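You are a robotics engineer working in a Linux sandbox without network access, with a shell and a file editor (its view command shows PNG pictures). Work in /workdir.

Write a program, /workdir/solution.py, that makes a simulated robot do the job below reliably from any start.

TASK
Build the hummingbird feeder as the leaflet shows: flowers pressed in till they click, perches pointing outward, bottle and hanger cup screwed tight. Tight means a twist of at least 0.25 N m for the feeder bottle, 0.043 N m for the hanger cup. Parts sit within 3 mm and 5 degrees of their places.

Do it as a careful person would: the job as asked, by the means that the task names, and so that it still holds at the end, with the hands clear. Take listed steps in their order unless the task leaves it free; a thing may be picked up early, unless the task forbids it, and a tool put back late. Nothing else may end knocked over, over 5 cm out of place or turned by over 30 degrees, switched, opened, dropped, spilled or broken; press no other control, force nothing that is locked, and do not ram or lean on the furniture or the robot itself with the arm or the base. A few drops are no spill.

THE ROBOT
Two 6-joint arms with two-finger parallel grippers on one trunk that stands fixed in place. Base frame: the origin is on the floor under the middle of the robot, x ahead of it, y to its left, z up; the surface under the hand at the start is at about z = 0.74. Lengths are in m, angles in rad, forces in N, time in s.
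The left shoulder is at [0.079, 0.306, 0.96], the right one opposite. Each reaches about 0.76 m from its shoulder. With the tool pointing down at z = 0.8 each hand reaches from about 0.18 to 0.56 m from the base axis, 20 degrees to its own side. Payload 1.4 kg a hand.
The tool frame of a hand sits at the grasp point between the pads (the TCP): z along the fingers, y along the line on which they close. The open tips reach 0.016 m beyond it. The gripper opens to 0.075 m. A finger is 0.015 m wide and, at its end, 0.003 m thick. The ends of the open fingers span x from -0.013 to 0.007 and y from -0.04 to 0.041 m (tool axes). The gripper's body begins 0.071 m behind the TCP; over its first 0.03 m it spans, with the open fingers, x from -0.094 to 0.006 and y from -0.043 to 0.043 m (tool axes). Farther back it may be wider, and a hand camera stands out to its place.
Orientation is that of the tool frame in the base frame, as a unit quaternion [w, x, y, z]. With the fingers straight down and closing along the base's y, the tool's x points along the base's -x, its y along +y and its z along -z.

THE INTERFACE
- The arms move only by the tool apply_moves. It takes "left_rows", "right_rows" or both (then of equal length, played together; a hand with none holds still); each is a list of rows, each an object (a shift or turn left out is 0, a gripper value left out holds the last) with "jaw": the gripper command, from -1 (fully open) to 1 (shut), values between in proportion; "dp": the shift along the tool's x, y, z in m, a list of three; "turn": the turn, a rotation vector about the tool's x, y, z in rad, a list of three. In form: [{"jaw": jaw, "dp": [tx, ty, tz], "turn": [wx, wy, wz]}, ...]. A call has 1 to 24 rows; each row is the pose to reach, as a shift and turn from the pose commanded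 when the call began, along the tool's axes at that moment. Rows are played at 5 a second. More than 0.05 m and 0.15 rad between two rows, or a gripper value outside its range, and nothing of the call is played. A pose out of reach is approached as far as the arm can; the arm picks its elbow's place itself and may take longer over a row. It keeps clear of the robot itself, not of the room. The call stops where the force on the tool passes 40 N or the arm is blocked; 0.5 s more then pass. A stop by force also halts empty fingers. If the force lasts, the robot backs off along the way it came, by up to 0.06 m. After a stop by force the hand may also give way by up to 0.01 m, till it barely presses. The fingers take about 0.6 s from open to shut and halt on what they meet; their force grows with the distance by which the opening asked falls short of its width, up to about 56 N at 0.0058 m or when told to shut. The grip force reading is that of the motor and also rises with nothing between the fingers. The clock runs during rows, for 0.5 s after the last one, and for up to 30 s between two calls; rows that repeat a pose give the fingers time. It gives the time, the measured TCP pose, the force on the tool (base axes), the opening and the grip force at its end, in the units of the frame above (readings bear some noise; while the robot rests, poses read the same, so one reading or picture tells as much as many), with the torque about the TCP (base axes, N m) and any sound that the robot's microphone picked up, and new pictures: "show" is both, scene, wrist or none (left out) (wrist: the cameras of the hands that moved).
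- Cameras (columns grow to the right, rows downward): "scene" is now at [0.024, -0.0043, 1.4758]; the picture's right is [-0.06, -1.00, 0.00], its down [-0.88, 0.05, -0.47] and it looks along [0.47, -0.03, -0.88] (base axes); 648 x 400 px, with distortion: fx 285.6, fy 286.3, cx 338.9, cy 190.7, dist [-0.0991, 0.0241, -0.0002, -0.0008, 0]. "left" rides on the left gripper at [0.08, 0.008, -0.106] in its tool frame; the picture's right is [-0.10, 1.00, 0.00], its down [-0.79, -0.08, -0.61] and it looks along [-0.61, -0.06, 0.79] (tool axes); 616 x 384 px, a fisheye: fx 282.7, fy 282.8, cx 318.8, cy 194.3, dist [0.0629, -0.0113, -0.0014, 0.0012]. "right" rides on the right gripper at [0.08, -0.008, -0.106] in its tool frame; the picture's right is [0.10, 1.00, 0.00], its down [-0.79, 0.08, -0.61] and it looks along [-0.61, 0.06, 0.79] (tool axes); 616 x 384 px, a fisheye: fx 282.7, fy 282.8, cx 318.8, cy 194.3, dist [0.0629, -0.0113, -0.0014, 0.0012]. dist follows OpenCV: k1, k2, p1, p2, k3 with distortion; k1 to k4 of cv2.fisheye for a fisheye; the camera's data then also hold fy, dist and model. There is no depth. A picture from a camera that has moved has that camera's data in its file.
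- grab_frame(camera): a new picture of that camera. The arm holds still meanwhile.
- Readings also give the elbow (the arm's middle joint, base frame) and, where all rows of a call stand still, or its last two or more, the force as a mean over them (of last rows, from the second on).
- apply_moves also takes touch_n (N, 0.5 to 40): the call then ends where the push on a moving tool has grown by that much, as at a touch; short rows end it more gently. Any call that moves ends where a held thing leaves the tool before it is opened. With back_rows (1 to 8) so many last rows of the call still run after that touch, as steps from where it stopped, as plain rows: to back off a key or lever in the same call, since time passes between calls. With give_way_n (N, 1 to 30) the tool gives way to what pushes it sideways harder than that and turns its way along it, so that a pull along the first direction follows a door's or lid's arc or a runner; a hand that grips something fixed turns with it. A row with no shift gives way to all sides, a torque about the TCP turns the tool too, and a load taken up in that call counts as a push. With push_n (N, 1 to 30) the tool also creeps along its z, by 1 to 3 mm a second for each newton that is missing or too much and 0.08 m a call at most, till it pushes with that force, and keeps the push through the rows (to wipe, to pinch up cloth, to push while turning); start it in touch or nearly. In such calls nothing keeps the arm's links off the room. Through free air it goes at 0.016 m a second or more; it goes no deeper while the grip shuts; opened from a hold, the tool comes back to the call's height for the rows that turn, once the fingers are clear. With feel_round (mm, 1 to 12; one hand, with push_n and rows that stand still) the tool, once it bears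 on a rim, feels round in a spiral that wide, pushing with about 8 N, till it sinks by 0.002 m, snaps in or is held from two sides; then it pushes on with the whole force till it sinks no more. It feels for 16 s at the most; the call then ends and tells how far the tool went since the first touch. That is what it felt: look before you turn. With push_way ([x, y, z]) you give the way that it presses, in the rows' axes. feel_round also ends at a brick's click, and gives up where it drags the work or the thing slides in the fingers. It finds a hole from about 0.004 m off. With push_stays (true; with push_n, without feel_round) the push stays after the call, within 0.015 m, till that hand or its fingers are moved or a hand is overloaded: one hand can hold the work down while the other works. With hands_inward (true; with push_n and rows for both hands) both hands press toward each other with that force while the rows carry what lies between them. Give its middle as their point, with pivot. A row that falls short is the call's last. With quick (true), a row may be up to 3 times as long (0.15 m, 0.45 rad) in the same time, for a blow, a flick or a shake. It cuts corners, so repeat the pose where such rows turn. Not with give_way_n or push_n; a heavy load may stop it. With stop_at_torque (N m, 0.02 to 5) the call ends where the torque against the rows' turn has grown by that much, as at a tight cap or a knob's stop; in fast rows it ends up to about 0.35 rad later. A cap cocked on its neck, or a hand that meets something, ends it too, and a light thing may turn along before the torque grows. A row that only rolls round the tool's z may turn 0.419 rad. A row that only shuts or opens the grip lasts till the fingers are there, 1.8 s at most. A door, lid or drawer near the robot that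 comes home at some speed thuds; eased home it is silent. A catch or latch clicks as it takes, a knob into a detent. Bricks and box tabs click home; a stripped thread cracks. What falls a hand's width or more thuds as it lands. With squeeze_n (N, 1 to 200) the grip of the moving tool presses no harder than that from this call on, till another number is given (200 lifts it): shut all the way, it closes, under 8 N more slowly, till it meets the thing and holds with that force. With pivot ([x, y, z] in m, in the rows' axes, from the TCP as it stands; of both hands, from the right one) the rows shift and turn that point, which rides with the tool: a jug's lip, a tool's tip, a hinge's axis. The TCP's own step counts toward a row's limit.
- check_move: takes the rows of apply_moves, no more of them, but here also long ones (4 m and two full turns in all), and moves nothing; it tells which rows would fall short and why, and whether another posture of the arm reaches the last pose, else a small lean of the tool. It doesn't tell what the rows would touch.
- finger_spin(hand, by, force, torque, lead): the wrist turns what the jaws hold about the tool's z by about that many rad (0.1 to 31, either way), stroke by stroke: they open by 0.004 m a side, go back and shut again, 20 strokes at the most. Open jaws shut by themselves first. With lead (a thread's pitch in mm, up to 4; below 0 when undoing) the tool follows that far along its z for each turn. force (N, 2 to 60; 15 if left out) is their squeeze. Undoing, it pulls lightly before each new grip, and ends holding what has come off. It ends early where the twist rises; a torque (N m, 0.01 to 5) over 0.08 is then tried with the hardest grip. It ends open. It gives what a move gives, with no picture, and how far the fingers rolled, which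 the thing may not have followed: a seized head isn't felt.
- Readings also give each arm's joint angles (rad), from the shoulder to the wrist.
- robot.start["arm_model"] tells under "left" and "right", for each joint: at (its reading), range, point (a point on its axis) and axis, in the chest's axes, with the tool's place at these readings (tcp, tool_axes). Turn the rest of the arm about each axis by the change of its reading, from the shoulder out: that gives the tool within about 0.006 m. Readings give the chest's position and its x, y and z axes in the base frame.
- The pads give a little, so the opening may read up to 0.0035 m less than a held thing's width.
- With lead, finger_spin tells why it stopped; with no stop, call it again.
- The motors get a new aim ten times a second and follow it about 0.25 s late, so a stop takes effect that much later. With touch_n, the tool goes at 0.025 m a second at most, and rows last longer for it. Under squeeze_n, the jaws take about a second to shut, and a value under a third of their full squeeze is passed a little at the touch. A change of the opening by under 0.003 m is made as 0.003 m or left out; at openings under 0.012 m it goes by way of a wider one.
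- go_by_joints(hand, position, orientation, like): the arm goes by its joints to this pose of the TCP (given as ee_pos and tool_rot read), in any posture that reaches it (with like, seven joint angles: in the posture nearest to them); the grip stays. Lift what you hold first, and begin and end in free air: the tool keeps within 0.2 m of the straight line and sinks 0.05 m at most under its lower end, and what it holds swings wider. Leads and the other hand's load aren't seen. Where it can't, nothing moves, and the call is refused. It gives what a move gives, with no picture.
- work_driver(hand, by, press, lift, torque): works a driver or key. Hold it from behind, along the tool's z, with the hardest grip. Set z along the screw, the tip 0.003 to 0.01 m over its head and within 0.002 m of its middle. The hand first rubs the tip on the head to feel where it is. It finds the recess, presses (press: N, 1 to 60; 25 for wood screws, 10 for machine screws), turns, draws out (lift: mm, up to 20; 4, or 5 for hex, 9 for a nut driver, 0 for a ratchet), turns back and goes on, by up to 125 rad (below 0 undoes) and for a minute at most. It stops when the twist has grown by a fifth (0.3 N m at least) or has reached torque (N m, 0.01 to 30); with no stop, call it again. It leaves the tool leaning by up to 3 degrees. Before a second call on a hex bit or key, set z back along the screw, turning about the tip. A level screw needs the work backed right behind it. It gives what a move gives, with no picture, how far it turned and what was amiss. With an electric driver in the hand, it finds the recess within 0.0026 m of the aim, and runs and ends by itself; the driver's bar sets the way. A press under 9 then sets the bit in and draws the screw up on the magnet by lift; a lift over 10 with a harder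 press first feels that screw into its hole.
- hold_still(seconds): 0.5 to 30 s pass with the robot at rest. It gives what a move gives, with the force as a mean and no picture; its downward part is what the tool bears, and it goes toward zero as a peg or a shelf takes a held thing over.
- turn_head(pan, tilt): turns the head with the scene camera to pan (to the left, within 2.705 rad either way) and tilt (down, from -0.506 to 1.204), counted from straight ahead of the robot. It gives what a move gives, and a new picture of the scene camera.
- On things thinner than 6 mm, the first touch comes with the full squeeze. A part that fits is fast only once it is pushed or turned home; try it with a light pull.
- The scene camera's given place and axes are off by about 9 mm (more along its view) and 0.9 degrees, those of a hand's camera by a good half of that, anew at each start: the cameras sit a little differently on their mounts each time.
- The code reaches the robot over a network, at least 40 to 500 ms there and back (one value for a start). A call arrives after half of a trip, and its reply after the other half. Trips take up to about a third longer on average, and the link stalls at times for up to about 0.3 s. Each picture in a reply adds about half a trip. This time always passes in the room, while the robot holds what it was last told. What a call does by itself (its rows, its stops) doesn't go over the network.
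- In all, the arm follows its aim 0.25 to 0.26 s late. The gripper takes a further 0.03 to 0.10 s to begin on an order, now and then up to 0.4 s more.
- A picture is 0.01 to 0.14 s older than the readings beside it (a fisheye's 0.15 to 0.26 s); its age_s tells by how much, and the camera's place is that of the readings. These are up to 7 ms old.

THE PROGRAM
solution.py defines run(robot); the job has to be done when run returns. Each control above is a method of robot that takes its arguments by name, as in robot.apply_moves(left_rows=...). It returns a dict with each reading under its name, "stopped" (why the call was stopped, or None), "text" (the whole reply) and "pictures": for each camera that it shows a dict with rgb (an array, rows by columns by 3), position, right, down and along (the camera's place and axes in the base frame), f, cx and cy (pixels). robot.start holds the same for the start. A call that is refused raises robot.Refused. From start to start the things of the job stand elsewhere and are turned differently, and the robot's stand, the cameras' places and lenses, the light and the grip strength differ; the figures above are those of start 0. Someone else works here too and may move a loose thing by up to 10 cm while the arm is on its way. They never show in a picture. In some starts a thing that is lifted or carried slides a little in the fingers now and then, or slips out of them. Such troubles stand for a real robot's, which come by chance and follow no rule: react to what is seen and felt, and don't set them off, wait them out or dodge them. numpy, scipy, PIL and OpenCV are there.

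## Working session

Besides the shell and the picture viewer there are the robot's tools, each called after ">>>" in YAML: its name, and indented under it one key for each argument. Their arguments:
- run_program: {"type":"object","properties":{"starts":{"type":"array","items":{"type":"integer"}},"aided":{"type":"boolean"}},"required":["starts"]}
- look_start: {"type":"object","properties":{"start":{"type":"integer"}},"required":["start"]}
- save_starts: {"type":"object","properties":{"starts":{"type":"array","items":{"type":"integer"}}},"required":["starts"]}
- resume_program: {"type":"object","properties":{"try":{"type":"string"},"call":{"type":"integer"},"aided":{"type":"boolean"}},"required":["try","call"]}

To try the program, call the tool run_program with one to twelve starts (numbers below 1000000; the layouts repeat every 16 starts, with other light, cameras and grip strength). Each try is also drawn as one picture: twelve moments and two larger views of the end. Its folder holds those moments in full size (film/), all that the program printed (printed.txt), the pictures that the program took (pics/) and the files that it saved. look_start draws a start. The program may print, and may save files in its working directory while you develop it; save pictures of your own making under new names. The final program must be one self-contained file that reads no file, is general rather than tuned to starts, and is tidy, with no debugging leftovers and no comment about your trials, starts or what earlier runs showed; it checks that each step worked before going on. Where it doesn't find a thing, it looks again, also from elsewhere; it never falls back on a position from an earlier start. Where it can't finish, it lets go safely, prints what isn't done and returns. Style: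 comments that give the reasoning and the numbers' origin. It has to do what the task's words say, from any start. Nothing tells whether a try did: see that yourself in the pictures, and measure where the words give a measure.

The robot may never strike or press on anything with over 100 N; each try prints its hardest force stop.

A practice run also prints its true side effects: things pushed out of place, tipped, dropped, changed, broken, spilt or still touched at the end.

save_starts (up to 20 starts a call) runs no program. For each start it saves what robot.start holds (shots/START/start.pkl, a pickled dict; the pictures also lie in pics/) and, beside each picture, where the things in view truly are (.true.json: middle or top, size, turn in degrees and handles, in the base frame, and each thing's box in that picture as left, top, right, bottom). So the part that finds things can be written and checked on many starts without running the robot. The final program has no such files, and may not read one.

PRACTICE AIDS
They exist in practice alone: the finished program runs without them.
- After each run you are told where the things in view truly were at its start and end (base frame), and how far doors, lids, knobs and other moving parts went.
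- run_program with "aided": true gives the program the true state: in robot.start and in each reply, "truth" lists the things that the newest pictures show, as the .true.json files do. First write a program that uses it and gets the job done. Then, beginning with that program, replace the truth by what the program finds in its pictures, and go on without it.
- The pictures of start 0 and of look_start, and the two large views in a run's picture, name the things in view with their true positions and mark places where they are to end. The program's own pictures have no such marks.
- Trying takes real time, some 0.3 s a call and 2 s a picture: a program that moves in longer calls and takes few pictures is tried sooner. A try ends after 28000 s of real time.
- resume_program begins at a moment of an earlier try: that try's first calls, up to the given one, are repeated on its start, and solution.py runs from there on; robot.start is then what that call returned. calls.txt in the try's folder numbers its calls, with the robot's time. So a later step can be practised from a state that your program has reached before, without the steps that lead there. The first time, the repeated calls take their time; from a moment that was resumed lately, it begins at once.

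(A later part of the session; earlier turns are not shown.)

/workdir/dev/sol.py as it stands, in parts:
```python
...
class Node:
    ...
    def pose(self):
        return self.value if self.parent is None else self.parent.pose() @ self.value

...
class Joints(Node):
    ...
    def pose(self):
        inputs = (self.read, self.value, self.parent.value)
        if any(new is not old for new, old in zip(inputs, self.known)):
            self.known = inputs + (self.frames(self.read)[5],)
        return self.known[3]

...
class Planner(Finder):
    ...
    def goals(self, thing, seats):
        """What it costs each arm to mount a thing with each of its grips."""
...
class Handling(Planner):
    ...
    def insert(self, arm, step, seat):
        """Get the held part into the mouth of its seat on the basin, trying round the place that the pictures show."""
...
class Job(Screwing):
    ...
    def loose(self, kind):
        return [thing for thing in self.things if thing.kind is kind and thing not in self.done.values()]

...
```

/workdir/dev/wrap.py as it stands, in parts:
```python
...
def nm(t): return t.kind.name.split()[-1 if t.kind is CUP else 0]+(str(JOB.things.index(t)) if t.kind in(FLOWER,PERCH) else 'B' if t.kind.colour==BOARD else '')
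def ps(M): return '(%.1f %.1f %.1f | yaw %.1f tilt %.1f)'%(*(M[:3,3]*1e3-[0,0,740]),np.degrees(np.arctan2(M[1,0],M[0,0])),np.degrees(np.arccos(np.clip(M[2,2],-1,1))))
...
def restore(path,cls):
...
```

```bash
cd /workdir/dev; cat src/75_finder.py; cat t7.py; cat off.py; cat lg.sh win.sh
```

```text
# ---------------------------------------------------------------- finding the things

CELL = 3 * MM  # of maps of the table: about one pixel of the head camera


def peaks(values, xs, ys, z, width, least):
    """The places of a map's local maxima, highest first."""
    i, j = np.nonzero((values == ndimage.maximum_filter(values, width)) & (values > least))
    return np.c_[xs[i], ys[j], np.full(len(i), z)][np.argsort(-values[i, j])]


class Finder(Motion):
    """Calibration, and the search for things: coarsely from the head, then closely from the hands."""

    def overview(self):
        self.park(*self.arms)
        picture = self.robot.grab_frame(camera="scene")["pictures"]["scene"]
        return View(picture, self.head, colour_cast(picture["rgb"]))

    def overviews(self):
        """Ever more views of the table, for as long as something is missing."""
        yield self.overview()
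        for y in (-0.1, -0.3, -0.5, 0.1, 0.3):
            for x in (self.edge + 0.06, self.edge + 0.22):
                point = np.array([x, y, TABLE])
                with suppress(Failed):
                    yield self.look(self.nearer(point), point, distance=0.27, height=0.09)

    def nearer(self, point):
        """The arm on that side; the other one makes room."""
        arm = self.left if point[1] > 0 else self.right
        self.make_room(arm, point)
        return arm

    def map_table(self, view):
        """Where the leaflets stand (they are far less red than wood), and where the table begins."""
        xs = np.arange(0.14, 0.95, 0.004)
        a = chroma(view.from_above(xs, WALL_YS, TABLE))[0] - view.cast[0]
        paper = np.cumsum((a < 0.1) & (a > -0.2) & (xs[:, None] > 0.4), 0)
        span = 20  # cells: the step from wood to paper is sought over 0.08 m each way
        step = paper[2 * span:] - 2 * paper[span:-span] + paper[:-2 * span]
        step[np.cumsum(np.cumsum(step > 0.6 * span, 0) > 0, 0) > span] = 0  # the nearest step counts
        feet = np.where(step.max(0) > 0.6 * span, xs[span:-span][step.argmax(0)], 9.0)
        self.wall = ndimage.minimum_filter1d(ndimage.median_filter(feet, 3), 3)
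        # The floor can have the table's colour, so the edge is counted from the leaflets, 0.335 m behind it.
        self.edge = min(np.median(self.wall[abs(WALL_YS) < 0.35]), 0.75) - 0.335

    def calibrate(self):
        """Both hands look at the basin from many sides, which shows the errors of their joints and cameras."""
        for view in self.overviews():
            if view.camera is self.head:
                self.map_table(view)
                overview = view
            self.basin.stand(shift(0.45), 0.2)
            if self.observe(view, self.basin, ANYWHERE):
                break
        else:
            raise Failed("the basin is nowhere to be seen")
        for arm in self.arms:
            ways, found, fingers = [], 0, 0
            self.park(arm.other)
            while (found < 5 or fingers < 3) and len(ways) < 11:
                arm.jaw = 0.02 if len(ways) % 3 == 1 and fingers < 3 else FULL_OPENING
                view = self.look(arm, self.basin.middle(), ways, 0.2, 0.09 if found < 2 else 0.07)
                ways.append(unit(self.basin.middle() - view.pose[:3, 3]))
                if fingers < 3:
                    fingers += self.see_fingers(arm, view)
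                found += self.observe(view, self.basin)
            if found < 3 or not fingers:
                raise Failed(f"the {arm.side} camera does not make out the basin and its own fingers")
        overview.pose = self.head.pose()
        self.map_table(overview)
        self.wary = 0.008

    def uncovered(self, view, xs, ys, plane, things):
        """The cells of a map of the table that lie before the leaflets and that none of these things hides."""
        points = [apply(thing.pose(), thing.shape.skin(3 * MM)[0]) for thing in things if thing.known]
        covered = cv2.dilate(stamp(view.onto_plane(np.vstack(points), plane), xs, ys), np.ones((3, 3), np.uint8))
        return (1 - covered) * (xs[:, None] < np.interp(ys, WALL_YS, self.wall) - 0.008)

    def patches(self, view, kind):
        """Places where a view shows a kind's colour that no known thing explains, strongest first."""
        xs, ys = np.arange(self.edge - 0.05, 0.8, CELL), np.arange(-0.68, 0.5, CELL)
        plane, blur = TABLE + min(kind.shape.radius / 2, 0.02), min(kind.shape.radius / 2, 0.025) / CELL
        free = cv2.erode(self.uncovered(view, xs, ys, plane, self.parts), np.ones((3, 3), np.uint8))
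        like = ndimage.gaussian_filter(likeness(kind.colour, view.from_above(xs, ys, plane), view.cast) * free, blur)
        return peaks(like, xs, ys, plane, int(3 * blur), 0.07)

    def outlines(self, view, kind):
        """Places where a view shows a board's outline, best first.  Its colour alone is too like the table's."""
        xs, ys, plane = np.arange(self.edge - 0.1, self.edge + 0.4, CELL), np.arange(-0.68, 0.5, CELL), TABLE + 0.008
        like = likeness(BOARD, view.from_above(xs, ys, plane), view.cast)
        slopes = np.array(np.gradient(ndimage.gaussian_filter(like, 1.2)))
        slopes = slopes * self.uncovered(view, xs, ys, plane, self.things) / np.maximum(np.hypot(*slopes), 0.12)
        steps, best = np.arange(-45, 46) * CELL, 0
        grid = np.stack(np.broadcast_arrays(steps[:, None], steps, 0), -1)
        for pose in turn(Z, circle(45, np.pi)):
            rim = np.gradient(ramp((abs(grid @ pose[:3, :2]) - kind.shape.vertices.max(0)[:2]).max(-1), CELL, -CELL))
            match = sum(cv2.filter2D(slope, -1, kernel, borderType=cv2.BORDER_CONSTANT)
                        for slope, kernel in zip(slopes, rim))
            best = np.maximum(best, match / np.hypot(*rim).sum())
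        return peaks(best * (xs[:, None] > self.edge + 0.06), xs, ys, plane, 25, 0.45)  # the table's edge is no board

    def inspect(self, place, things):
        """Close views of a place, and which of the things they show."""
        arm, kind = self.nearer(place), things[0].kind
        views, ways = [], []
        for _ in range(3):
            # Parts may lie all over a board, so no clear line of sight to its middle is asked for.
            distance, without = (0.27, self.things) if kind.colour == BOARD else (0.17, ())
            views.append(self.look(arm, place, ways, distance, 0.07, without))
            ways.append(unit(place - views[-1].pose[:3, 3]))
            self.recheck(views[-1], place)
            if len(views) == 1 and kind.colour != BOARD:
                near = [spot for spot in self.patches(views[0], kind) if np.linalg.norm(spot - place) < 0.05]
                if not near:
                    return
                place = min(near, key=lambda spot: np.linalg.norm(spot - place))
            if len(views) > 1 and self.identify(views, place, things):
                return

    def recheck(self, view, place):
        """Known things next to a place steady the camera's pose."""
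        for part in self.parts:
            if part.known and part.parent is None and np.linalg.norm(part.middle() - place) < 0.1 + part.shape.radius:
                self.observe(view, part, 0)

    def forget_moved(self, view):
        """Loose parts whose colour is gone from their place in the head camera's view count as unknown."""
        if not self.observe(view, self.basin) and not self.observe(view, self.basin, ANYWHERE):
            self.basin.stand(self.basin.pose(), 0.03)
        for thing in self.parts[1:]:
            if thing.known and thing.parent is None:
                points = apply(inverse(view.pose) @ thing.pose(), thing.shape.skin(3 * MM)[0])
                in_sight = view.onto_plane(apply(view.pose, points), DECK[3])[:, 0].min() > DECK[0]
                like = likeness(thing.kind.colour, view.sample(view.project(points)[None]), view.cast)
                if in_sight and like.mean() < 0.12:
                    thing.known = False

    def follow_up(self, view, things, find, tries):
        """Inspect the likeliest places in a view for as long as one of these like-coloured things is missing."""
        tried = []
        while len(tried) < tries and not all(thing.known for thing in things):
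            missing = [thing for thing in things if not thing.known]
            ranked = [(rank, place) for kind in dict.fromkeys(thing.kind for thing in missing)
                      for rank, place in enumerate(find(view, kind))
                      if all(np.linalg.norm(place - old) > 0.6 * kind.shape.radius for old in tried)]
            if not ranked:
                return
            tried.append(min(ranked, key=lambda entry: entry[0])[1])
            with suppress(Failed):
                self.inspect(tried[-1], missing)

    def search(self):
        """Check the head camera's view for changes, and find the things whose place is not known."""
        for view in self.overviews():
            if view.camera is self.head:
                self.forget_moved(view)
            for colour in (RED, COPPER, YELLOW, GREEN):
                self.follow_up(view, [part for part in self.parts if part.kind.colour == colour], self.patches, 6)
            if view.camera is self.head:
                self.follow_up(view, self.boards, self.outlines, 5)
            if all(part.known for part in self.parts):
                return
from wrap import *
import wrap,glob,types
wrap.P=types.SimpleNamespace(n=0,t=0)
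def why(job,th):
    g=th.kind.grips;print(nm(th),ps(th.pose()),'mid',th.middle())
    for arm in job.arms:
        poses=th.pose()@g.poses
        Q=arm.solve(np.concatenate([along(poses,[0,.012,BACK]),(shift(z=LIFT)@poses)[:,None]],1));lw=leeway(Q).min(-1);out=[]
        for k in np.flatnonzero(lw>-.0):
            op=min(g.widths[k]+.009,.075);c,r=arm_spheres(arm.joints.frames(Q[k]),op)
            cl=job.clearance(c,r,[th],.02).min();rf=from_refusal(arm,Q[k],op).min(-1)
            out.append((min(rf,cl),rf,cl,lw[k],k))
        for _,rf,cl,l,k in sorted(out,reverse=True)[:4]: print('  ',arm.side,'deck %.0f clear %.1f lee %.2f'%(rf*1e3,cl*1e3,l),gr(th,k),'tool z',poses[k][:3,2],'x',poses[k][:3,0])
if __name__=='__main__':
  for f in sys.argv[1:]:
    job=restore(f,Job);job.wary=.008;print(f,'edge',job.edge)
    for th in job.things[1:10]:
        if th.parent is None and th.known:
            t0=time.time();n=[sum(len(job.picks(a,th,*t)) for a in job.arms) for t in TIERS[:1]]
            for t in TIERS[1:]:
                if n[-1]<2: n.append(sum(len(job.picks(a,th,*t)) for a in job.arms))
            if len(n)>1: print('%.1fs'%(time.time()-t0),[(round(p.cost,1),p.arm.side,gr(th,p.index),tw(to_twist(inverse(th.kind.grips.poses[p.index])@p.grip))) for p in job.all_picks([th])[:1]])
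            print(nm(th),n,end='; ')
            if not sum(n): print();why(job,th)
    print()
"""offline views"""
from t7 import *
import json
def pics(run):
    calls=[int(l.split()[0]) for l in open(run+'/calls.txt') if 'grab_frame' in l or 'turn_head' in l]
    fs=sorted((f for f in glob.glob(f'{run}/pics/*.png') if '/000_' not in f),key=lambda f:int(f.split('/')[-1].split('_')[0]))
    return dict(zip(calls[-len(fs):],fs))
def plays(run):
    out=[];f=open(run+'/fr.pkl','rb')
    try:
        while 1: out.append(pickle.load(f))
    except EOFError: return out
def pic(f):
    d=json.load(open(f[:-4]+'.json'));d['rgb']=cv2.imread(f)[:,:,::-1];return d
def goto(job,run,call):
    for arm in job.arms:
        p=[x for x in plays(run) if x['side']==arm.side and x['n']<=call]
        if p: arm.joints.read=p[-1]['q'];arm.hand.value=arm.hand.prior=np.eye(4)
def view_at(job,run,call):
    f=pics(run)[call];goto(job,run,call);P_=pic(f)
    if 'scene' in f: return View(P_,job.head,colour_cast(P_['rgb']))
    arm=job.left if 'left' in f else job.right
    return View(P_,arm.camera,arm.cast)
#!/bin/bash
# lg.sh RUN [level]: brief log
f=$(ls -d /workdir/runs/$1* | head -1)/log.txt
if [ "$2" = v ]; then P="XXX"; elif [ "$2" = m ]; then P="settle . ok|obs . .* ok|<fetch|<mount|^   |<plan $|>work"
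elif [ "$2" = s ]; then grep -E "FAILED|IDENT.*None|take_aim|NONE|<screw|in_place|REFUSED|apply_moves: [^h]|Error|CHECKPOINT mounted|plan_slide.*->|lay_down|<load" $f | cut -c1-${W:-150}; exit
else P="settle |obs . .* ok|<fetch|<mount|^   |<watch|<press|fingers [LR] sup|CHECKPOINT held|^  File|IDENT.*B\(|sup 0.00 n 0|<turn_down|<sweep|<plan $|>work"; fi
grep -v -E "$P" $f | cut -c1-${W:-175}
#!/bin/bash
# win.sh RUN from to [pattern to drop]
awk -F'[][]' -v a=$2 -v b=$3 '$2>=a && $2<=b' /workdir/runs/$1/log.txt | grep -v -E "${4:-settle . ok|obs . .* ok|sup 0.00 n 0|<fetch|<mount|<plan $|>work|CHECKPOINT held|<watch|<press|<turn_down|<sweep}" | cut -c1-${W:-170}
```

```bash
cd /workdir/dev; ls ../runs/049_start101/ck | sort -n | tr '\n' ' '; echo; W=170 sh win.sh 049_start101 440 520 | tail -50; ls ../runs/049_start101 ../runs/049_start101/film
```

```text
50.pkl 158.pkl 174.pkl 195.pkl 216.pkl 229.pkl 255.pkl 273.pkl 301.pkl 322.pkl 341.pkl 353.pkl 392.pkl 449.pkl 489.pkl 494.pkl 497.pkl 500.pkl 503.pkl 506.pkl 509.pkl 512.pkl 515.pkl 518.pkl 521.pkl 524.pkl 
[489] CHECKPOINT mounted perch 1 t=799 cpu=109
[489] <plan NONE
[489] FAILED there is no way to take and mount a perch
[489] >take_aim left lag [ -5.  -8. -13.  10.   7.  -8.] F [ 1.1  0.  -0.7]
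[490] >take_aim right lag [  7. -17.  -8.   5.   7.   4.] F [ 0.2 -0.4  0.3]
[494] <plan_slide (406.7 -170.6 0.2 | yaw -58.6 tilt 0.1) unease 9.8 edge 0.189 none
[494] <plan NONE
[494] FAILED there is no way to take and mount a perch
[494] >take_aim left lag [ 0.  1.  5. -0.  1.  0.] F [ 0.7 -0.5  0.5]
[495] >take_aim right lag [ -3. -14.  10.   5.  -7.  -9.] F [ 1.2 -0.5  0.9]
[497] <plan_slide (406.7 -170.6 0.3 | yaw -58.6 tilt 0.1) unease 9.8 edge 0.189 none
[497] <plan NONE
[497] FAILED there is no way to take and mount a perch
[497] >take_aim left lag [-1.  0. -2. -0. -0. -0.] F [ 0.2  0.5 -0.4]
[498] >take_aim right lag [-1.  0. -2.  2. -2. -0.] F [-0.1  0.7  0.2]
[500] <plan_slide (406.6 -170.6 0.3 | yaw -58.6 tilt 0.1) unease 14.8 edge 0.189 none
[500] <plan NONE
[500] FAILED there is no way to take and mount a perch
[500] >take_aim left lag [0. 0. 0. 0. 0. 0.] F [-0.2  0.1  0.6]
[501] >take_aim right lag [-0. -0.  0. -0.  1. -0.] F [0.5 0.  0.5]
[503] <plan_slide (406.6 -170.6 0.3 | yaw -58.6 tilt 0.1) unease 14.7 edge 0.189 none
[503] <plan NONE
[503] FAILED there is no way to take and mount a perch
[503] >take_aim left lag [-0. -0. -0.  0. -1. -0.] F [ 0.  -0.9 -0.1]
[504] >take_aim right lag [0. 0. 0. 0. 0. 0.] F [ 0.7  0.6 -0.2]
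[506] <plan_slide (406.6 -170.6 0.3 | yaw -58.7 tilt 0.1) unease 14.7 edge 0.189 none
[506] <plan NONE
[506] FAILED there is no way to take and mount a perch
[506] >take_aim left lag [0. 0. 0. 0. 0. 0.] F [ 0.1 -1.1 -0.9]
[507] >take_aim right lag [ 0.  0. -0. -0. -0.  0.] F [-0.3 -0.5 -0.5]
[509] <plan_slide (406.6 -170.6 0.3 | yaw -58.6 tilt 0.1) unease 19.7 edge 0.189 none
[509] <plan NONE
[509] FAILED there is no way to take and mount a perch
[509] >take_aim left lag [0. 0. 0. 0. 0. 0.] F [-0.5  0.2 -0.1]
[510] >take_aim right lag [0. 0. 0. 0. 0. 0.] F [-1.1  0.1  0.2]
[512] <plan_slide (406.6 -170.6 0.3 | yaw -58.7 tilt 0.1) unease 19.7 edge 0.189 none
[512] <plan NONE
[512] FAILED there is no way to take and mount a perch
[512] >take_aim left lag [0. 0. 0. 0. 0. 0.] F [ 0.4 -0.4  0. ]
[513] >take_aim right lag [0. 0. 0. 0. 0. 0.] F [0.1 0.5 0.2]
[515] <plan_slide (406.6 -170.6 0.3 | yaw -58.7 tilt 0.1) unease 19.7 edge 0.189 none
[515] <plan NONE
[515] FAILED there is no way to take and mount a perch
[515] >take_aim left lag [0. 0. 0. 0. 0. 0.] F [ 0.3 -0.2 -0.1]
[516] >take_aim right lag [0. 0. 0. 0. 0. 0.] F [ 0.  -0.8  0.6]
[518] <plan_slide (406.6 -170.6 0.3 | yaw -58.7 tilt 0.1) unease 24.7 edge 0.189 none
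[518] <plan NONE
[518] FAILED there is no way to take and mount a perch
[518] >take_aim left lag [-0. -0.  0.  0.  0. -0.] F [-0.2 -0.3  0. ]
[519] >take_aim right lag [0. 0. 0. 0. 0. 0.] F [ 0.4 -0.1  0.3]
../runs/049_start101:
calls.txt
ck
film
film.png
fr.pkl
log.txt
ov
pics
printed.txt
rec.pkl
solution.py
times.txt

../runs/049_start101/film:
00_0s.png
01_42s.png
02_94s.png
03_152s.png
04_243s.png
05_362s.png
06_539s.png
07_664s.png
08_777s.png
09_835s.png
10_870s.png
11_907s.png
```

```bash
cd /workdir/dev; OMP_NUM_THREADS=1 python3 t7.py ../runs/049_start101/ck/494.pkl; cat > /workdir/tmp/y1.py <<'E'
import sys; sys.path.insert(0,'/workdir/dev')
from off import *
job=restore('/workdir/runs/049_start101/ck/494.pkl',Job); job.wary=.008
for t in job.things: print(nm(t),t.known,ps(t.pose()))
left=[s for s in PERCH_STEPS if s.name not in job.done]
print([s.name for s in left])
th=job.loose(PERCH)[0]
g=job.goals(th,np.concatenate([s.seats for s in left]))
print({a.side:c.min() for a,c in g.items()})
print(np.interp([-.5,-.45,-.4,-.35,-.3,-.2],WALL_YS,job.wall))
E
cd /workdir/tmp/m; OMP_NUM_THREADS=1 python3 ../y1.py
```

```text
../runs/049_start101/ck/494.pkl edge 0.18900000000000033
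bottle [30]; cup [20]; 5.1s [(np.float64(3.8), 'right', 'k27 w13 at [ 2.278  0.    36.5  ] z [-0.259  0.    -0.966]', '[-4.0 0.0 0.0 mm -0.0 -5.0 -0.0 deg]')]
perch7 [0, 4]; 
basin True (406.7 -170.6 0.2 | yaw -58.6 tilt 0.1)
cover True (406.5 -170.7 26.1 | yaw 61.3 tilt 0.1)
bottle True (330.2 -152.8 27.7 | yaw 41.3 tilt 89.6)
cup True (252.3 -378.5 23.5 | yaw -177.2 tilt 89.3)
flower4 True (366.7 -171.5 19.6 | yaw -57.7 tilt 0.2)
perch5 True (437.9 -113.4 3.7 | yaw 61.5 tilt 0.1)
flower6 True (427.5 -204.7 19.8 | yaw -57.6 tilt 0.2)
perch7 True (488.7 -420.2 0.4 | yaw 159.1 tilt 23.9)
flower8 True (425.9 -135.5 19.8 | yaw 88.2 tilt 0.7)
perch9 True (440.4 -226.1 4.6 | yaw -58.6 tilt 1.2)
flowerB True (456.5 114.5 0.2 | yaw 92.3 tilt 0.0)
perchB True (438.6 -433.9 0.4 | yaw -90.5 tilt 0.1)
bottleB True (313.1 -361.7 -0.0 | yaw -90.9 tilt 0.0)
['perch 3']
{'left': np.float64(inf), 'right': np.float64(inf)}
[0.512 0.512 0.516 0.516 0.516 0.52 ]
```

View /workdir/runs/049_start101/film/11_907s.png

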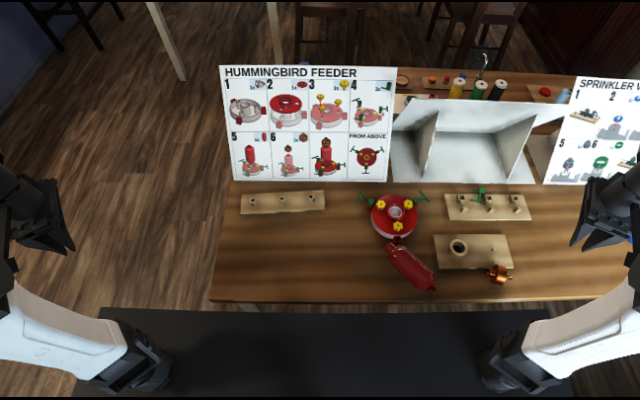

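```bash
cd /workdir/dev; grep -n -E "plan_slide|bottle|CHECKPOINT" ../runs/049_start101/log.txt | cut -c1-170 | head -40
```

```text
18:[50] CHECKPOINT stage cover t=88 cpu=8
27:[72] obs R bottle ok sup 0.65 n 172 rel [-0.5 0.6 -0.5 mm 0.3 0.5 0.0 deg] own 0.8 0.1s
28:[72] IDENT at [ 0.283 -0.191] -> bottle(331.6 -151.0 27.3 | yaw 41.3 tilt 89.4) [0.66 0.65 0.65 0.62 0.6  0.58] 12.6s
38:[99] obs R bottle ok sup 0.77 n 116 rel [0.6 -0.8 0.2 mm -0.1 -0.0 0.0 deg] own 0.8 0.2s
40:[103] obs R bottle ok sup 0.56 n 52 rel [-0.0 0.0 0.1 mm 0.1 0.0 0.0 deg] own 0.1 0.1s
44:[106] obs R bottle ok sup 0.65 n 48 rel [-0.2 -0.1 0.2 mm 0.0 -0.0 -0.0 deg] own 0.2 0.2s
46:[110] obs R bottle NO sup 0.00 n 0 rel [0.0 0.0 0.0 mm 0.0 0.0 0.0 deg] own 0.0 0.0s
63:[139] obs R bottle ok sup 0.61 n 98 rel [0.1 -0.7 -0.5 mm -0.1 -0.0 0.0 deg] own 0.1 0.1s
66:[142] obs R bottle ok sup 0.67 n 45 rel [0.4 0.7 0.2 mm 0.0 0.0 -0.1 deg] own 0.1 0.1s
69:[142] obs R bottleB ok sup 0.85 n 227 rel [-0.0 -0.0 -0.1 mm 0.1 -0.0 -0.0 deg] own 0.1 0.0s
70:[142] IDENT at [ 0.314 -0.359] -> bottleB(312.9 -362.0 -0.1 | yaw -91.2 tilt 0.0) [0.77 0.77 0.77 0.77 0.77 0.68] 6.1s
71:[142] <plan_slide (411.3 -173.7 -0.1 | yaw -61.0 tilt 0.2) unease 0.8 edge 0.189 none
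79:[158] CHECKPOINT held0 t=295 cpu=62
81:[158] CHECKPOINT held cover t=295 cpu=62
100:[174] CHECKPOINT mounted cover t=315 cpu=64
102:[174] CHECKPOINT stage flower 1 t=315 cpu=64
107:[180] <plan_slide (411.1 -173.9 -0.2 | yaw -61.0 tilt 0.1) unease 10.1 edge 0.189 none
115:[195] CHECKPOINT held0 t=349 cpu=66
117:[195] CHECKPOINT held flower6 t=349 cpu=66
138:[216] CHECKPOINT mounted flower 1 t=381 cpu=69
147:[229] CHECKPOINT held0 t=402 cpu=71
149:[229] CHECKPOINT held flower4 t=402 cpu=71
179:[255] CHECKPOINT mounted flower 3 t=436 cpu=75
188:[273] CHECKPOINT held0 t=461 cpu=76
190:[273] CHECKPOINT held flower8 t=461 cpu=76
220:[301] CHECKPOINT mounted flower 2 t=500 cpu=82
222:[301] CHECKPOINT stage perch 1 t=500 cpu=82
227:[308] <plan_slide (407.2 -170.9 0.8 | yaw -58.9 tilt 0.1) unease 9.9 edge 0.189 none
235:[322] CHECKPOINT held0 t=532 cpu=83
237:[322] CHECKPOINT held perch5 t=532 cpu=83
257:[341] CHECKPOINT mounted perch 2 t=558 cpu=85
266:[353] CHECKPOINT held0 t=583 cpu=94
268:[353] CHECKPOINT held perch9 t=583 cpu=94
304:[429] obs R bottle NO sup 0.00 n 0 rel [0.0 0.0 0.0 mm 0.0 0.0 0.0 deg] own 0.0 0.0s
306:[433] obs R bottle NO sup 0.05 n 127 rel [0.0 0.0 0.0 mm 0.0 0.0 0.0 deg] own 0.0 0.0s
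309:[433] <plan_slide (407.2 -171.4 0.3 | yaw -58.7 tilt 0.2) unease 10.0 edge 0.189 none
317:[449] CHECKPOINT held0 t=744 cpu=107
319:[449] CHECKPOINT held perch9 t=744 cpu=107
347:[489] CHECKPOINT mounted perch 1 t=799 cpu=109
354:[494] <plan_slide (406.7 -170.6 0.2 | yaw -58.6 tilt 0.1) unease 9.8 edge 0.189 none
```

```bash
cd /workdir/dev; W=150 sh lg.sh 049_start107 s | head -70
```

```text
[53] >take_aim left lag [ -6. -10.   8.  -6.  -9.   4.] F [-0.8  0.3  0.7]
[54] >take_aim right lag [  6. -13.   7.  -7.  11.  -3.] F [ 2.1  1.2 -0.1]
[182] in_place cover aside 0.3 height -0.0 angle 0.1
[182] CHECKPOINT mounted cover t=360 cpu=69
[182] >take_aim left lag [ -3. -16.  -9.   8.  -4.  -3.] F [-0.8  0.3 -0.3]
[183] >take_aim right lag [-5. -9.  7. -8. -8.  4.] F [-0.3 -0.3  0.2]
[188] <plan_slide (416.5 39.5 -0.0 | yaw -169.0 tilt 0.0) unease 4.4 edge 0.177 -> (376.5 39.5 -0.0 | yaw -144.0 tilt 0.0) 0.0
[219] >take_aim left lag [ 144.  122. -242.  119.   13.  304.] F [-2.   0.   0.2]
[220] >take_aim right lag [ 1.  1. -1.  0. -1. -1.] F [-0.6  0.   0. ]
[221] FAILED the left arm stopped: stopped in row 10 (left hand): the held thing left the tool; the commanded pose is now the measured one
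[223] >take_aim left lag [ 1. -0.  0.  0.  0. -0.] F [-0.4  0.3  0.3]
[224] >take_aim right lag [-1.  0. -0. -0. -0. -0.] F [-0.4  0.8  0.3]
[290] CHECKPOINT mounted flower 1 t=534 cpu=90
[318] CHECKPOINT mounted flower 2 t=572 cpu=94
[376] CHECKPOINT mounted flower 3 t=671 cpu=101
[376] >take_aim left lag [ -4. -13.   7.   7.   9.  -8.] F [0.7 0.1 0.7]
[377] >take_aim right lag [ -3.  22. -29.  17.  -5.  -3.] F [-1.5 -2.4 -0.7]
[382] <plan_slide (378.2 40.4 0.2 | yaw -143.9 tilt 0.1) unease 2.2 edge 0.177 -> (358.2 60.4 0.2 | yaw -143.9 tilt 0.1) 0.2
[434] in_place perch 2 aside 0.1 height 0.4 angle 1.2
[434] CHECKPOINT mounted perch 2 t=767 cpu=105
[455] apply_moves: stopped in row 14 (right hand): the held thing left the tool; the commanded pose is now the measured one
[455] >take_aim right lag [184.  36. -92. 130.  70.  93.] F [-2.3 -1.2 -0.3]
[456] >take_aim left lag [ 0. -4.  1.  3.  1.  3.] F [-0.5 -0.1  0.5]
[457] FAILED the right arm stopped: stopped in row 14 (right hand): the held thing left the tool; the commanded pose is now the measured one
[459] >take_aim left lag [-0. -1.  0.  1.  0.  1.] F [ 0.2  0.3 -0.6]
[460] >take_aim right lag [ 1.  0. -0. -0.  0.  1.] F [-0.1 -0.1 -0.1]
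[501] FAILED the right arm finds no place to look from
[507] FAILED the right arm finds no place to look from
[591] in_place perch 1 aside 0.1 height -1.0 angle 0.5
[591] CHECKPOINT mounted perch 1 t=1005 cpu=130
[591] <plan NONE
[591] FAILED there is no way to take and mount a perch
[591] >take_aim left lag [ -3. -11.  10.  -6.   5.  -9.] F [1.2 0.8 0.4]
[592] >take_aim right lag [  6. -17.  -1.   1.   5.   8.] F [-1.  -0.6 -0.4]
[627] FAILED the right arm finds no place to look from
[633] FAILED the right arm finds no place to look from
[636] <plan NONE
[636] FAILED there is no way to take and mount a perch
[636] >take_aim left lag [ -2. -13.  -3. -17.  -6.  -6.] F [ 0.7  1.1 -0.7]
[637] >take_aim right lag [  4.  -9. -15.  -2.  -9.   8.] F [-0.8 -0.7 -0.1]
[671] FAILED the right arm finds no place to look from
[677] FAILED the right arm finds no place to look from
[680] <plan NONE
[680] FAILED there is no way to take and mount a perch
[680] >take_aim left lag [ -4. -11.  -9.  -8.  -9. -10.] F [ 0.6  0.4 -0.1]
[681] >take_aim right lag [  5.  -9. -11.  -8.  -8.   4.] F [-1.3  0.  -0.5]
[715] FAILED the right arm finds no place to look from
[721] FAILED the right arm finds no place to look from
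[727] <plan_slide (357.2 58.4 0.8 | yaw -144.8 tilt 0.2) unease 5.1 edge 0.177 -> (337.2 38.4 0.8 | yaw -169.8 tilt 0.2) 0.0
[745] <plan NONE
[745] FAILED there is no way to take and mount a perch
[745] >take_aim left lag [ -1. -15.  -9.   1.  11.   2.] F [-0.2  0.4 -0.9]
[746] >take_aim right lag [ -5.  -6. -17.   9.  -7.  -7.] F [ 1.1  0.4 -0.1]
[779] FAILED the right arm finds no place to look from
[791] <plan NONE
[791] FAILED there is no way to take and mount a perch
[791] >take_aim left lag [  4.   6.  -6. -13.   6.   7.] F [-1.1  0.9 -0.1]
[792] >take_aim right lag [  5.  11.   5. -11.   6.   5.] F [ 0.7  0.3 -0.1]
[826] FAILED the right arm finds no place to look from
[838] <plan NONE
[838] FAILED there is no way to take and mount a perch
[838] >take_aim left lag [  2.   9.  -9. -12.   3.   4.] F [-1.1  0.1 -0.1]
[839] >take_aim right lag [ 6. 10.  2. -2. 10.  8.] F [-0.5 -0.4  0.5]
[876] FAILED the right arm finds no place to look from
[888] <plan_slide (338.6 41.1 0.9 | yaw -169.4 tilt 0.3) unease 5.2 edge 0.177 -> (358.6 61.1 0.9 | yaw 165.6 tilt 0.3) 0.2
[906] <plan NONE
[906] FAILED there is no way to take and mount a perch
[906] >take_aim left lag [ -2. -16.  -7.   2.   1.  -2.] F [-1.3  0.3 -0.6]
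[907] >take_aim right lag [ -5. -12. -11.   7.  -5.  -9.] F [-0.2  0.1 -0.7]
[940] FAILED the right arm finds no place to look from
```

View /workdir/runs/049_start101/film/00_0s.png

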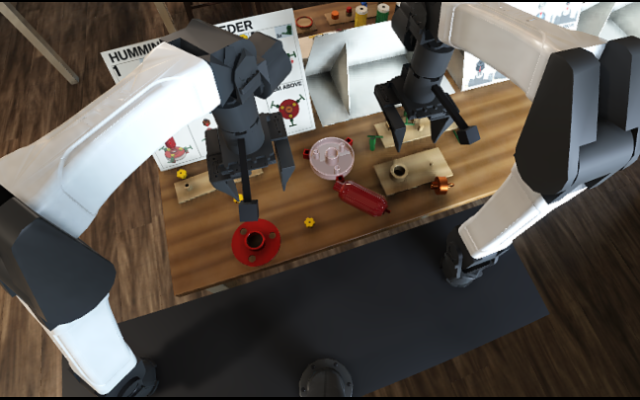

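```bash
cd /workdir/dev; W=190 sh win.sh 049_start107 434 520 "settle . ok|<fetch|<mount|<plan $|>work|sup 0.00 n 0" | head -70; ls ../runs/049_start107/film; python3 - <<'E'
import cv2,glob
f=sorted(glob.glob('/workdir/runs/049_start107/film/*.png'))[-1]
im=cv2.imread(f);print(im.shape)
cv2.imwrite('/workdir/tmp/a.png',cv2.resize(im[50:330,150:640],None,fx=2.4,fy=2.4,interpolation=cv2.INTER_CUBIC))
E
```

```text
[434] obs R basin ok sup 0.83 n 571 rel [0.2 -0.5 1.5 mm 0.1 0.0 -0.3 deg] own 0.5 0.2s
[434] obs R perch9 ok sup 0.83 n 68 rel [-0.0 -0.1 0.2 mm -0.0 0.8 0.1 deg] own 0.3 0.0s
[434] <watch 2/1 in base (-32.4 56.4 3.8 | yaw 120.3 tilt 1.2) sd [0.3 0.2 0.3 mm 0.3 0.3 0.2 deg] F -0.2
[434] in_place perch 2 aside 0.1 height 0.4 angle 1.2
[434] CHECKPOINT mounted perch 2 t=767 cpu=105
[434] >grasp right perch7 (471.5 -421.7 2.6 | yaw -173.5 tilt 36.1) k63 w13 at [ 4.666  0.    40.949] z [-0.259  0.    -0.966] open 29 tilt 51 c 2.1
[439] obs R perch7 ok sup 0.91 n 118 rel [-0.1 -0.4 -0.6 mm -0.7 -0.1 -0.2 deg] own 0.3 0.0s
[442] settle r NO 2 [-2.6 -0.4 0.3 mm -0.1 -0.5 -0.4 deg] -> [-2.1 -0.3 -0.1 mm -0.1 -0.4 -0.3 deg]
[443] obs R perch7 ok sup 0.82 n 131 rel [-0.3 1.9 0.9 mm -0.0 0.2 0.1 deg] own 0.4 0.1s
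[449] settle r NO 5 [-2.4 -0.3 0.5 mm 0.2 -0.6 -0.3 deg] -> [-1.6 -0.2 0.3 mm 0.2 -0.4 -0.2 deg]
[453] obs R perch7 ok sup 0.85 n 125 rel [0.6 -0.2 0.2 mm -0.7 -1.1 -0.3 deg] own 0.7 0.0s
[453] CHECKPOINT held0 t=794 cpu=106
[453] <take width 13.3 grip off [-1.9 -0.1 0.2 mm -0.5 0.7 0.3 deg]
[453] CHECKPOINT held perch7 t=794 cpu=106
[453] >insert right seat [65.   0.   3.4] basin (358.4 59.3 0.5 | yaw -144.5 tilt 0.0)
[455] apply_moves: stopped in row 14 (right hand): the held thing left the tool; the commanded pose is now the measured one
[455] >take_aim right lag [184.  36. -92. 130.  70.  93.] F [-2.3 -1.2 -0.3]
[456] >take_aim left lag [ 0. -4.  1.  3.  1.  3.] F [-0.5 -0.1  0.5]
[457] FAILED the right arm stopped: stopped in row 14 (right hand): the held thing left the tool; the commanded pose is now the measured one
[459] >take_aim left lag [-0. -1.  0.  1.  0.  1.] F [ 0.2  0.3 -0.6]
[460] >take_aim right lag [ 1.  0. -0. -0.  0.  1.] F [-0.1 -0.1 -0.1]
[461] <watch 0/0 in base (65.0 -0.0 3.4 | yaw -0.0 tilt 0.0) sd [0.3 0.3 3.3 mm 1.1 1.1 2.3 deg] F []
[467] obs L basin ok sup 0.65 0.67 n 935 rel [2.5 -0.6 -0.1 mm -0.2 -0.1 -0.2 deg] own 1.6 0.6s
[467] obs L perch7 NO sup 0.00 0.00 0.00 0.00 0.00 0.00 0.00 0.00 0.00 0.00 0.00 0.00 0.00 0.00 n 124 rel [0.0 0.0 0.0 mm 0.0 0.0 0.0 deg] own 0.0 0.4s
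[467] <watch 1/1 in base (65.0 -0.0 3.4 | yaw -0.0 tilt 0.0) sd [0.3 0.3 3.3 mm 1.1 1.1 2.3 deg] F 0.9
[471] obs L basin ok sup 0.70 0.70 n 782 rel [0.9 0.1 0.3 mm -0.1 -0.1 -0.1 deg] own 0.4 0.5s
[471] obs L perch7 NO sup 0.00 0.00 0.00 0.00 0.00 0.00 0.00 0.00 0.00 0.00 0.00 0.00 0.00 0.00 n 129 rel [0.0 0.0 0.0 mm 0.0 0.0 0.0 deg] own 0.0 0.4s
[471] <watch 1/1 in base (65.0 -0.0 3.4 | yaw -0.0 tilt 0.0) sd [0.3 0.3 3.3 mm 1.1 1.1 2.3 deg] F 0.9
[471] <watch 0/0 in base (-32.5 -56.3 3.4 | yaw -120.0 tilt 0.0) sd [0.3 0.3 3.3 mm 1.1 1.1 2.3 deg] F []
[474] obs L basin ok sup 0.67 0.67 n 648 rel [0.1 0.6 -0.6 mm 0.1 0.1 -0.2 deg] own 0.3 0.5s
[474] obs L perch7 NO sup 0.00 0.00 0.00 0.00 0.00 0.00 0.00 0.00 0.00 0.00 0.00 0.00 0.00 0.00 n 109 rel [0.0 0.0 0.0 mm 0.0 0.0 0.0 deg] own 0.0 0.4s
[474] <watch 1/1 in base (-32.5 -56.3 3.4 | yaw -120.0 tilt 0.0) sd [0.3 0.3 3.3 mm 1.1 1.1 2.3 deg] F 1.0
[477] obs L basin ok sup 0.66 0.66 n 705 rel [-0.0 -0.7 1.0 mm 0.0 -0.0 -0.1 deg] own 0.4 0.8s
[477] obs L perch7 NO sup 0.00 0.00 0.00 0.00 0.00 0.00 0.00 0.00 0.00 0.00 0.00 0.00 0.00 0.00 n 125 rel [0.0 0.0 0.0 mm 0.0 0.0 0.0 deg] own 0.0 0.4s
[477] <watch 1/1 in base (-32.5 -56.3 3.4 | yaw -120.0 tilt 0.0) sd [0.3 0.3 3.3 mm 1.1 1.1 2.3 deg] F -1.0
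[480] obs S basin ok sup 0.76 0.76 n 312 rel [-0.8 0.3 0.2 mm -0.2 -0.1 -0.1 deg] own 0.7 0.4s
[501] FAILED the right arm finds no place to look from
[507] FAILED the right arm finds no place to look from
[510] <plan_slide (357.4 58.5 0.9 | yaw -144.8 tilt 0.0) unease 0.1 edge 0.177 none
[510] >grasp right perch5 (231.4 -118.3 2.2 | yaw 138.5 tilt 35.7) k55 w13 at [-5.283  0.    38.283] z [ 0.707  0.    -0.707] open 29 tilt 9 c 3.9
[515] obs R perch5 ok sup 0.84 n 105 rel [1.0 -1.0 0.7 mm -0.1 0.0 0.2 deg] own 0.4 0.0s
[518] obs R perch5 ok sup 0.81 n 113 rel [-0.8 -0.9 0.2 mm -0.0 0.1 0.1 deg] own 0.1 0.0s
00_0s.png
01_38s.png
02_126s.png
03_203s.png
04_393s.png
05_576s.png
06_760s.png
07_930s.png
08_1204s.png
09_1417s.png
10_1642s.png
11_1738s.png
(400, 640, 3)
```

View /workdir/tmp/a.png

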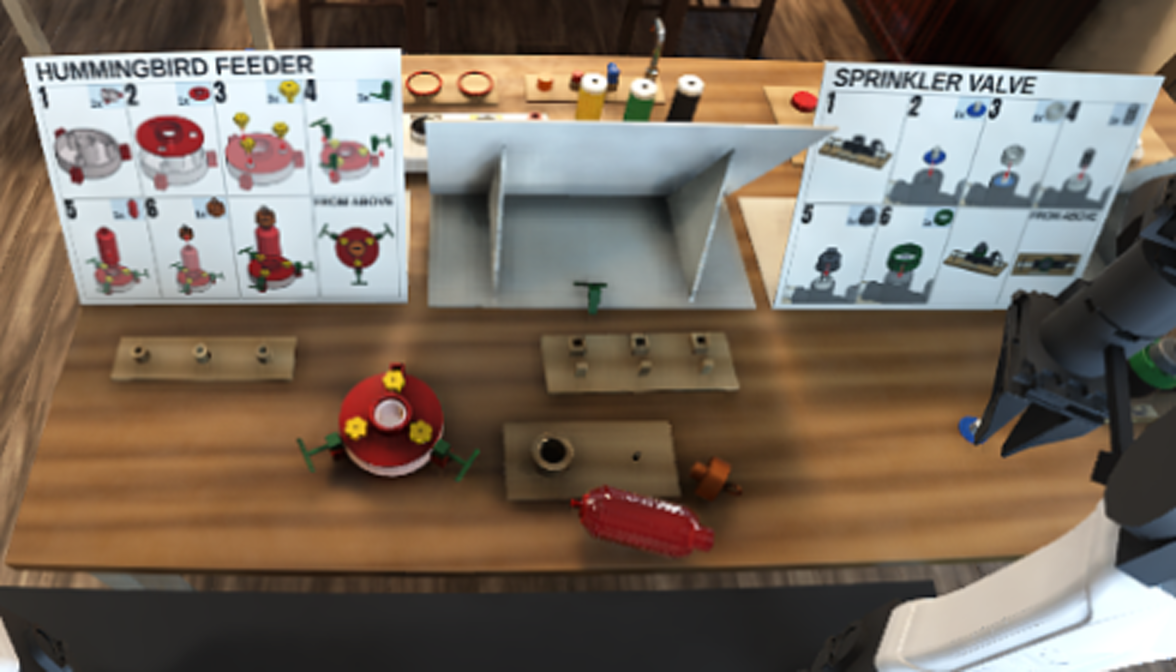

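```bash
cd /workdir/dev; W=200 sh win.sh 049_start104 560 640 "settle . ok|<fetch|<mount|<plan $|>work|sup 0.00 n 0" | head -60; cat /workdir/tmp/z4.py
```

```text
[563] obs R bottle ok sup 0.32 0.69 0.58 n 129 rel [3.7 4.5 3.1 mm -1.9 -1.1 0.0 deg] own 6.6 0.1s
[566] settle r NO 2 [-0.2 1.1 -2.4 mm -0.7 -0.2 0.1 deg] -> [-0.2 -1.1 0.1 mm -0.2 -0.1 0.1 deg]
[567] obs R bottle ok sup 0.73 n 141 rel [0.0 0.3 0.2 mm 0.4 0.1 0.0 deg] own 0.4 0.0s
[573] settle r NO 5 [0.4 2.1 -0.9 mm -0.7 -0.1 -0.1 deg] -> [0.4 1.7 -0.6 mm -0.6 -0.2 -0.1 deg]
[577] obs R bottle ok sup 0.49 0.62 0.72 0.61 0.63 0.68 0.41 0.15 0.54 0.63 0.57 0.63 0.56 0.35 0.56 n 150 rel [0.6 -1.4 2.1 mm -2.2 2.0 0.0 deg] own 2.6 0.4s
[577] CHECKPOINT held0 t=1089 cpu=117
[577] <take width 25.0 grip off [2.1 0.2 -0.4 mm -0.6 2.9 0.0 deg]
[577] CHECKPOINT held bottle t=1089 cpu=117
[577] >hand_over right k490 w55 at [ -0.    0.  112.8] z [ 0.  0. -1.] at (331.1 -91.8 92.6 | yaw 105.1 tilt 138.3)
[581] obs R bottle ok sup 0.51 0.55 0.46 n 140 rel [0.1 0.0 -0.2 mm 0.4 -0.5 0.0 deg] own 0.2 0.3s
[586] obs L bottle NO sup 0.08 0.09 0.13 0.19 0.19 0.12 0.01 0.10 0.22 0.12 0.09 0.13 0.15 0.03 0.12 n 133 rel [0.0 0.0 0.0 mm 0.0 0.0 0.0 deg] own 0.0 0.7s
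[590] obs L bottle ok sup 0.55 0.72 0.51 n 128 rel [1.2 -2.7 -1.4 mm 0.0 -0.8 -0.1 deg] own 0.2 0.2s
[596] settle l NO 2 [-1.0 1.1 -0.3 mm -0.4 -0.3 0.2 deg] -> [-0.8 0.9 -0.5 mm -0.3 -0.1 0.2 deg]
[597] obs L bottle NO sup 0.07 0.05 0.12 0.09 0.16 0.10 0.00 0.11 0.15 0.11 0.08 0.06 0.14 0.03 0.08 n 145 rel [0.0 0.0 0.0 mm 0.0 0.0 0.0 deg] own 0.0 0.8s
[603] settle l NO 5 [-3.1 3.9 -0.5 mm -0.8 -0.3 0.2 deg] -> [-1.5 2.8 -0.3 mm -0.7 -0.2 0.0 deg]
[609] obs L bottle NO sup 0.08 0.12 0.19 0.09 0.18 0.16 0.12 0.15 0.12 0.18 0.11 0.11 0.13 0.07 0.08 n 135 rel [0.0 0.0 0.0 mm 0.0 0.0 0.0 deg] own 0.0 0.8s
[609] <hand_over width 54.9 grip off [-2.8 5.7 -0.3 mm -1.4 -0.4 0.3 deg]
[609] >insert left seat [ 0.   0.  22.8] basin (337.7 -5.6 1.6 | yaw -63.4 tilt 0.1)
[616] obs L basin ok sup 0.65 0.65 n 679 rel [1.4 -1.7 1.7 mm -0.1 -0.0 0.5 deg] own 1.7 0.7s
[616] obs L bottle NO sup 0.07 0.11 0.12 0.05 0.13 0.17 0.09 0.10 0.06 0.09 0.07 0.10 0.12 0.10 0.13 n 130 rel [0.0 0.0 0.0 mm 0.0 0.0 0.0 deg] own 0.0 0.9s
[616] <watch 1/1 in base (-1.8 1.3 56.7 | yaw 119.3 tilt 0.3) sd [9.1 9.2 1.2 mm 4.6 4.6 0.2 deg] F -1.1
[621] obs L basin ok sup 0.69 0.68 n 680 rel [-0.0 0.1 -0.1 mm 0.0 0.0 -0.0 deg] own 0.1 0.6s
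[621] obs L bottle NO sup 0.06 0.10 0.13 0.03 0.08 0.17 0.10 0.06 0.05 0.09 0.06 0.10 0.14 0.12 0.09 n 144 rel [0.0 0.0 0.0 mm 0.0 0.0 0.0 deg] own 0.0 0.8s
[621] obs R basin ok sup 0.75 0.77 n 643 rel [1.3 0.8 -1.6 mm -0.1 -0.2 -0.2 deg] own 0.7 0.7s
[621] obs R bottle ok sup 0.30 0.52 n 62 rel [-3.7 -6.0 -0.2 mm -1.9 2.0 0.0 deg] own 7.0 0.1s
[621] <watch 2/2 in base (5.2 1.0 56.7 | yaw 119.3 tilt 2.7) sd [5.4 3.0 0.9 mm 1.6 2.8 0.1 deg] F -1.1
[621] FAILED the right arm finds no place to look from
[622] obs L basin ok sup 0.71 0.71 n 662 rel [-0.1 0.0 -0.1 mm 0.0 0.0 -0.0 deg] own 0.0 0.7s
[622] obs L bottle NO sup 0.06 0.09 0.15 0.08 0.14 0.15 0.08 0.04 0.08 0.11 0.07 0.14 0.11 0.07 0.11 n 139 rel [0.0 0.0 0.0 mm 0.0 0.0 0.0 deg] own 0.0 0.9s
[622] <watch 1/1 in base (5.3 0.9 56.8 | yaw 119.3 tilt 2.8) sd [5.4 3.0 0.9 mm 1.6 2.8 0.1 deg] F -1.1
[624] obs L basin ok sup 0.72 0.72 n 667 rel [-0.1 -0.0 -0.3 mm -0.0 -0.0 0.0 deg] own 0.1 0.7s
[624] obs L bottle NO sup 0.06 0.06 0.13 0.07 0.15 0.12 0.10 0.08 0.10 0.09 0.09 0.17 0.12 0.07 0.11 n 138 rel [0.0 0.0 0.0 mm 0.0 0.0 0.0 deg] own 0.0 0.9s
[624] <watch 1/1 in base (5.7 0.6 57.1 | yaw 120.1 tilt 1.5) sd [5.4 3.0 0.9 mm 1.6 2.8 0.1 deg] F 2.9
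[627] settle l NO 3 [2.6 5.6 -15.3 mm 1.4 -0.6 -0.1 deg] -> [2.5 5.9 -15.0 mm 1.4 -0.6 -0.1 deg]
[628] >take_aim left lag [  5.  56.  37. -40.  14.   3.] F [-0.1  1.  10.4]
[630] <press [-0. -0. -4.] z 172.2 F [0.5, -0.3, 3.8] w 54.3
[630] <plunge aim [ 0.   0.  22.8] at [-2.8 -5.5 34.5] mouth 15.8 F [ 0.5 -0.3  3.8]
[631] obs L basin ok sup 0.73 0.72 n 671 rel [-0.1 0.3 0.0 mm 0.0 0.0 -0.1 deg] own 0.1 0.6s
[631] obs L bottle NO sup 0.06 0.06 0.10 0.11 0.13 0.16 0.09 0.09 0.10 0.08 0.10 0.15 0.12 0.10 0.10 n 138 rel [0.0 0.0 0.0 mm 0.0 0.0 0.0 deg] own 0.0 1.0s
[631] <watch 1/1 in base (6.3 0.1 57.3 | yaw 119.6 tilt 2.2) sd [5.4 3.0 0.9 mm 1.6 2.8 0.1 deg] F 3.8
[631] FAILED something is in the way of the bottle
[631] >lay_down left bottle
[640] apply_moves: heard: thud
import sys; sys.path.insert(0,'/workdir/dev')
from off import *
run='/workdir/runs/049_start104'
print(sorted(int(f.split('/')[-1][:-4]) for f in glob.glob(run+'/ck/*')))
job=restore(run+'/ck/577.pkl',Job);th=job.bottle
def wide(v,pose,tag):
    res=[]
    for d in combos(shift([0,-.008,.008]),shift(y=[0,-.008,.008]),shift(z=[0,-.008,-.016,.008])):
        f=Fit(v,[(th.shape,np.eye(4))],job.bodies([th]),pose@d,np.diag(spread(.01,.05)**2),WIDE);res.append((f.support,f.pose))
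    res.sort(key=lambda e:-e[0])
    for s,p in res[:3]:
        top=lambda M:apply(M,np.array([0,0,.13]))[0]
        print(tag,round(s,2),'top moves (world)',((top(p)-top(pose))*1e3).round(1),'own',tw(to_twist(inverse(pose@shift(z=.13))@p@shift(z=.13))),'sight',unit(top(pose)-v.pose[:3,3]).round(2))
for c in (581,586,590,597):
    v=view_at(job,run,c);v.pose=v.camera.pose();wide(v,th.pose(),c)
    print(' q',job.left.q,job.right.q,'axis',th.pose()[:3,2], 'left tool z',job.left.pose()[:3,2],'x',job.left.pose()[:3,0])
for p in plays(run):
    if 631<p['n']<=641:
        arm=job.left if p['side']=='left' else job.right
        M=arm.read_pose(p['q']);print(p['n'],p['side'],M[:3,3].round(3),M[:3,2].round(2),M[:3,1].round(2),p['F'])
print(job.edge)
```

```bash
cd /workdir/dev; python3 ov.py 049:104 575-612; python3 -c "
import cv2;print(cv2.imread('/workdir/tmp/a.png').shape)"
```

```text
6
(660, 1320, 3)
```

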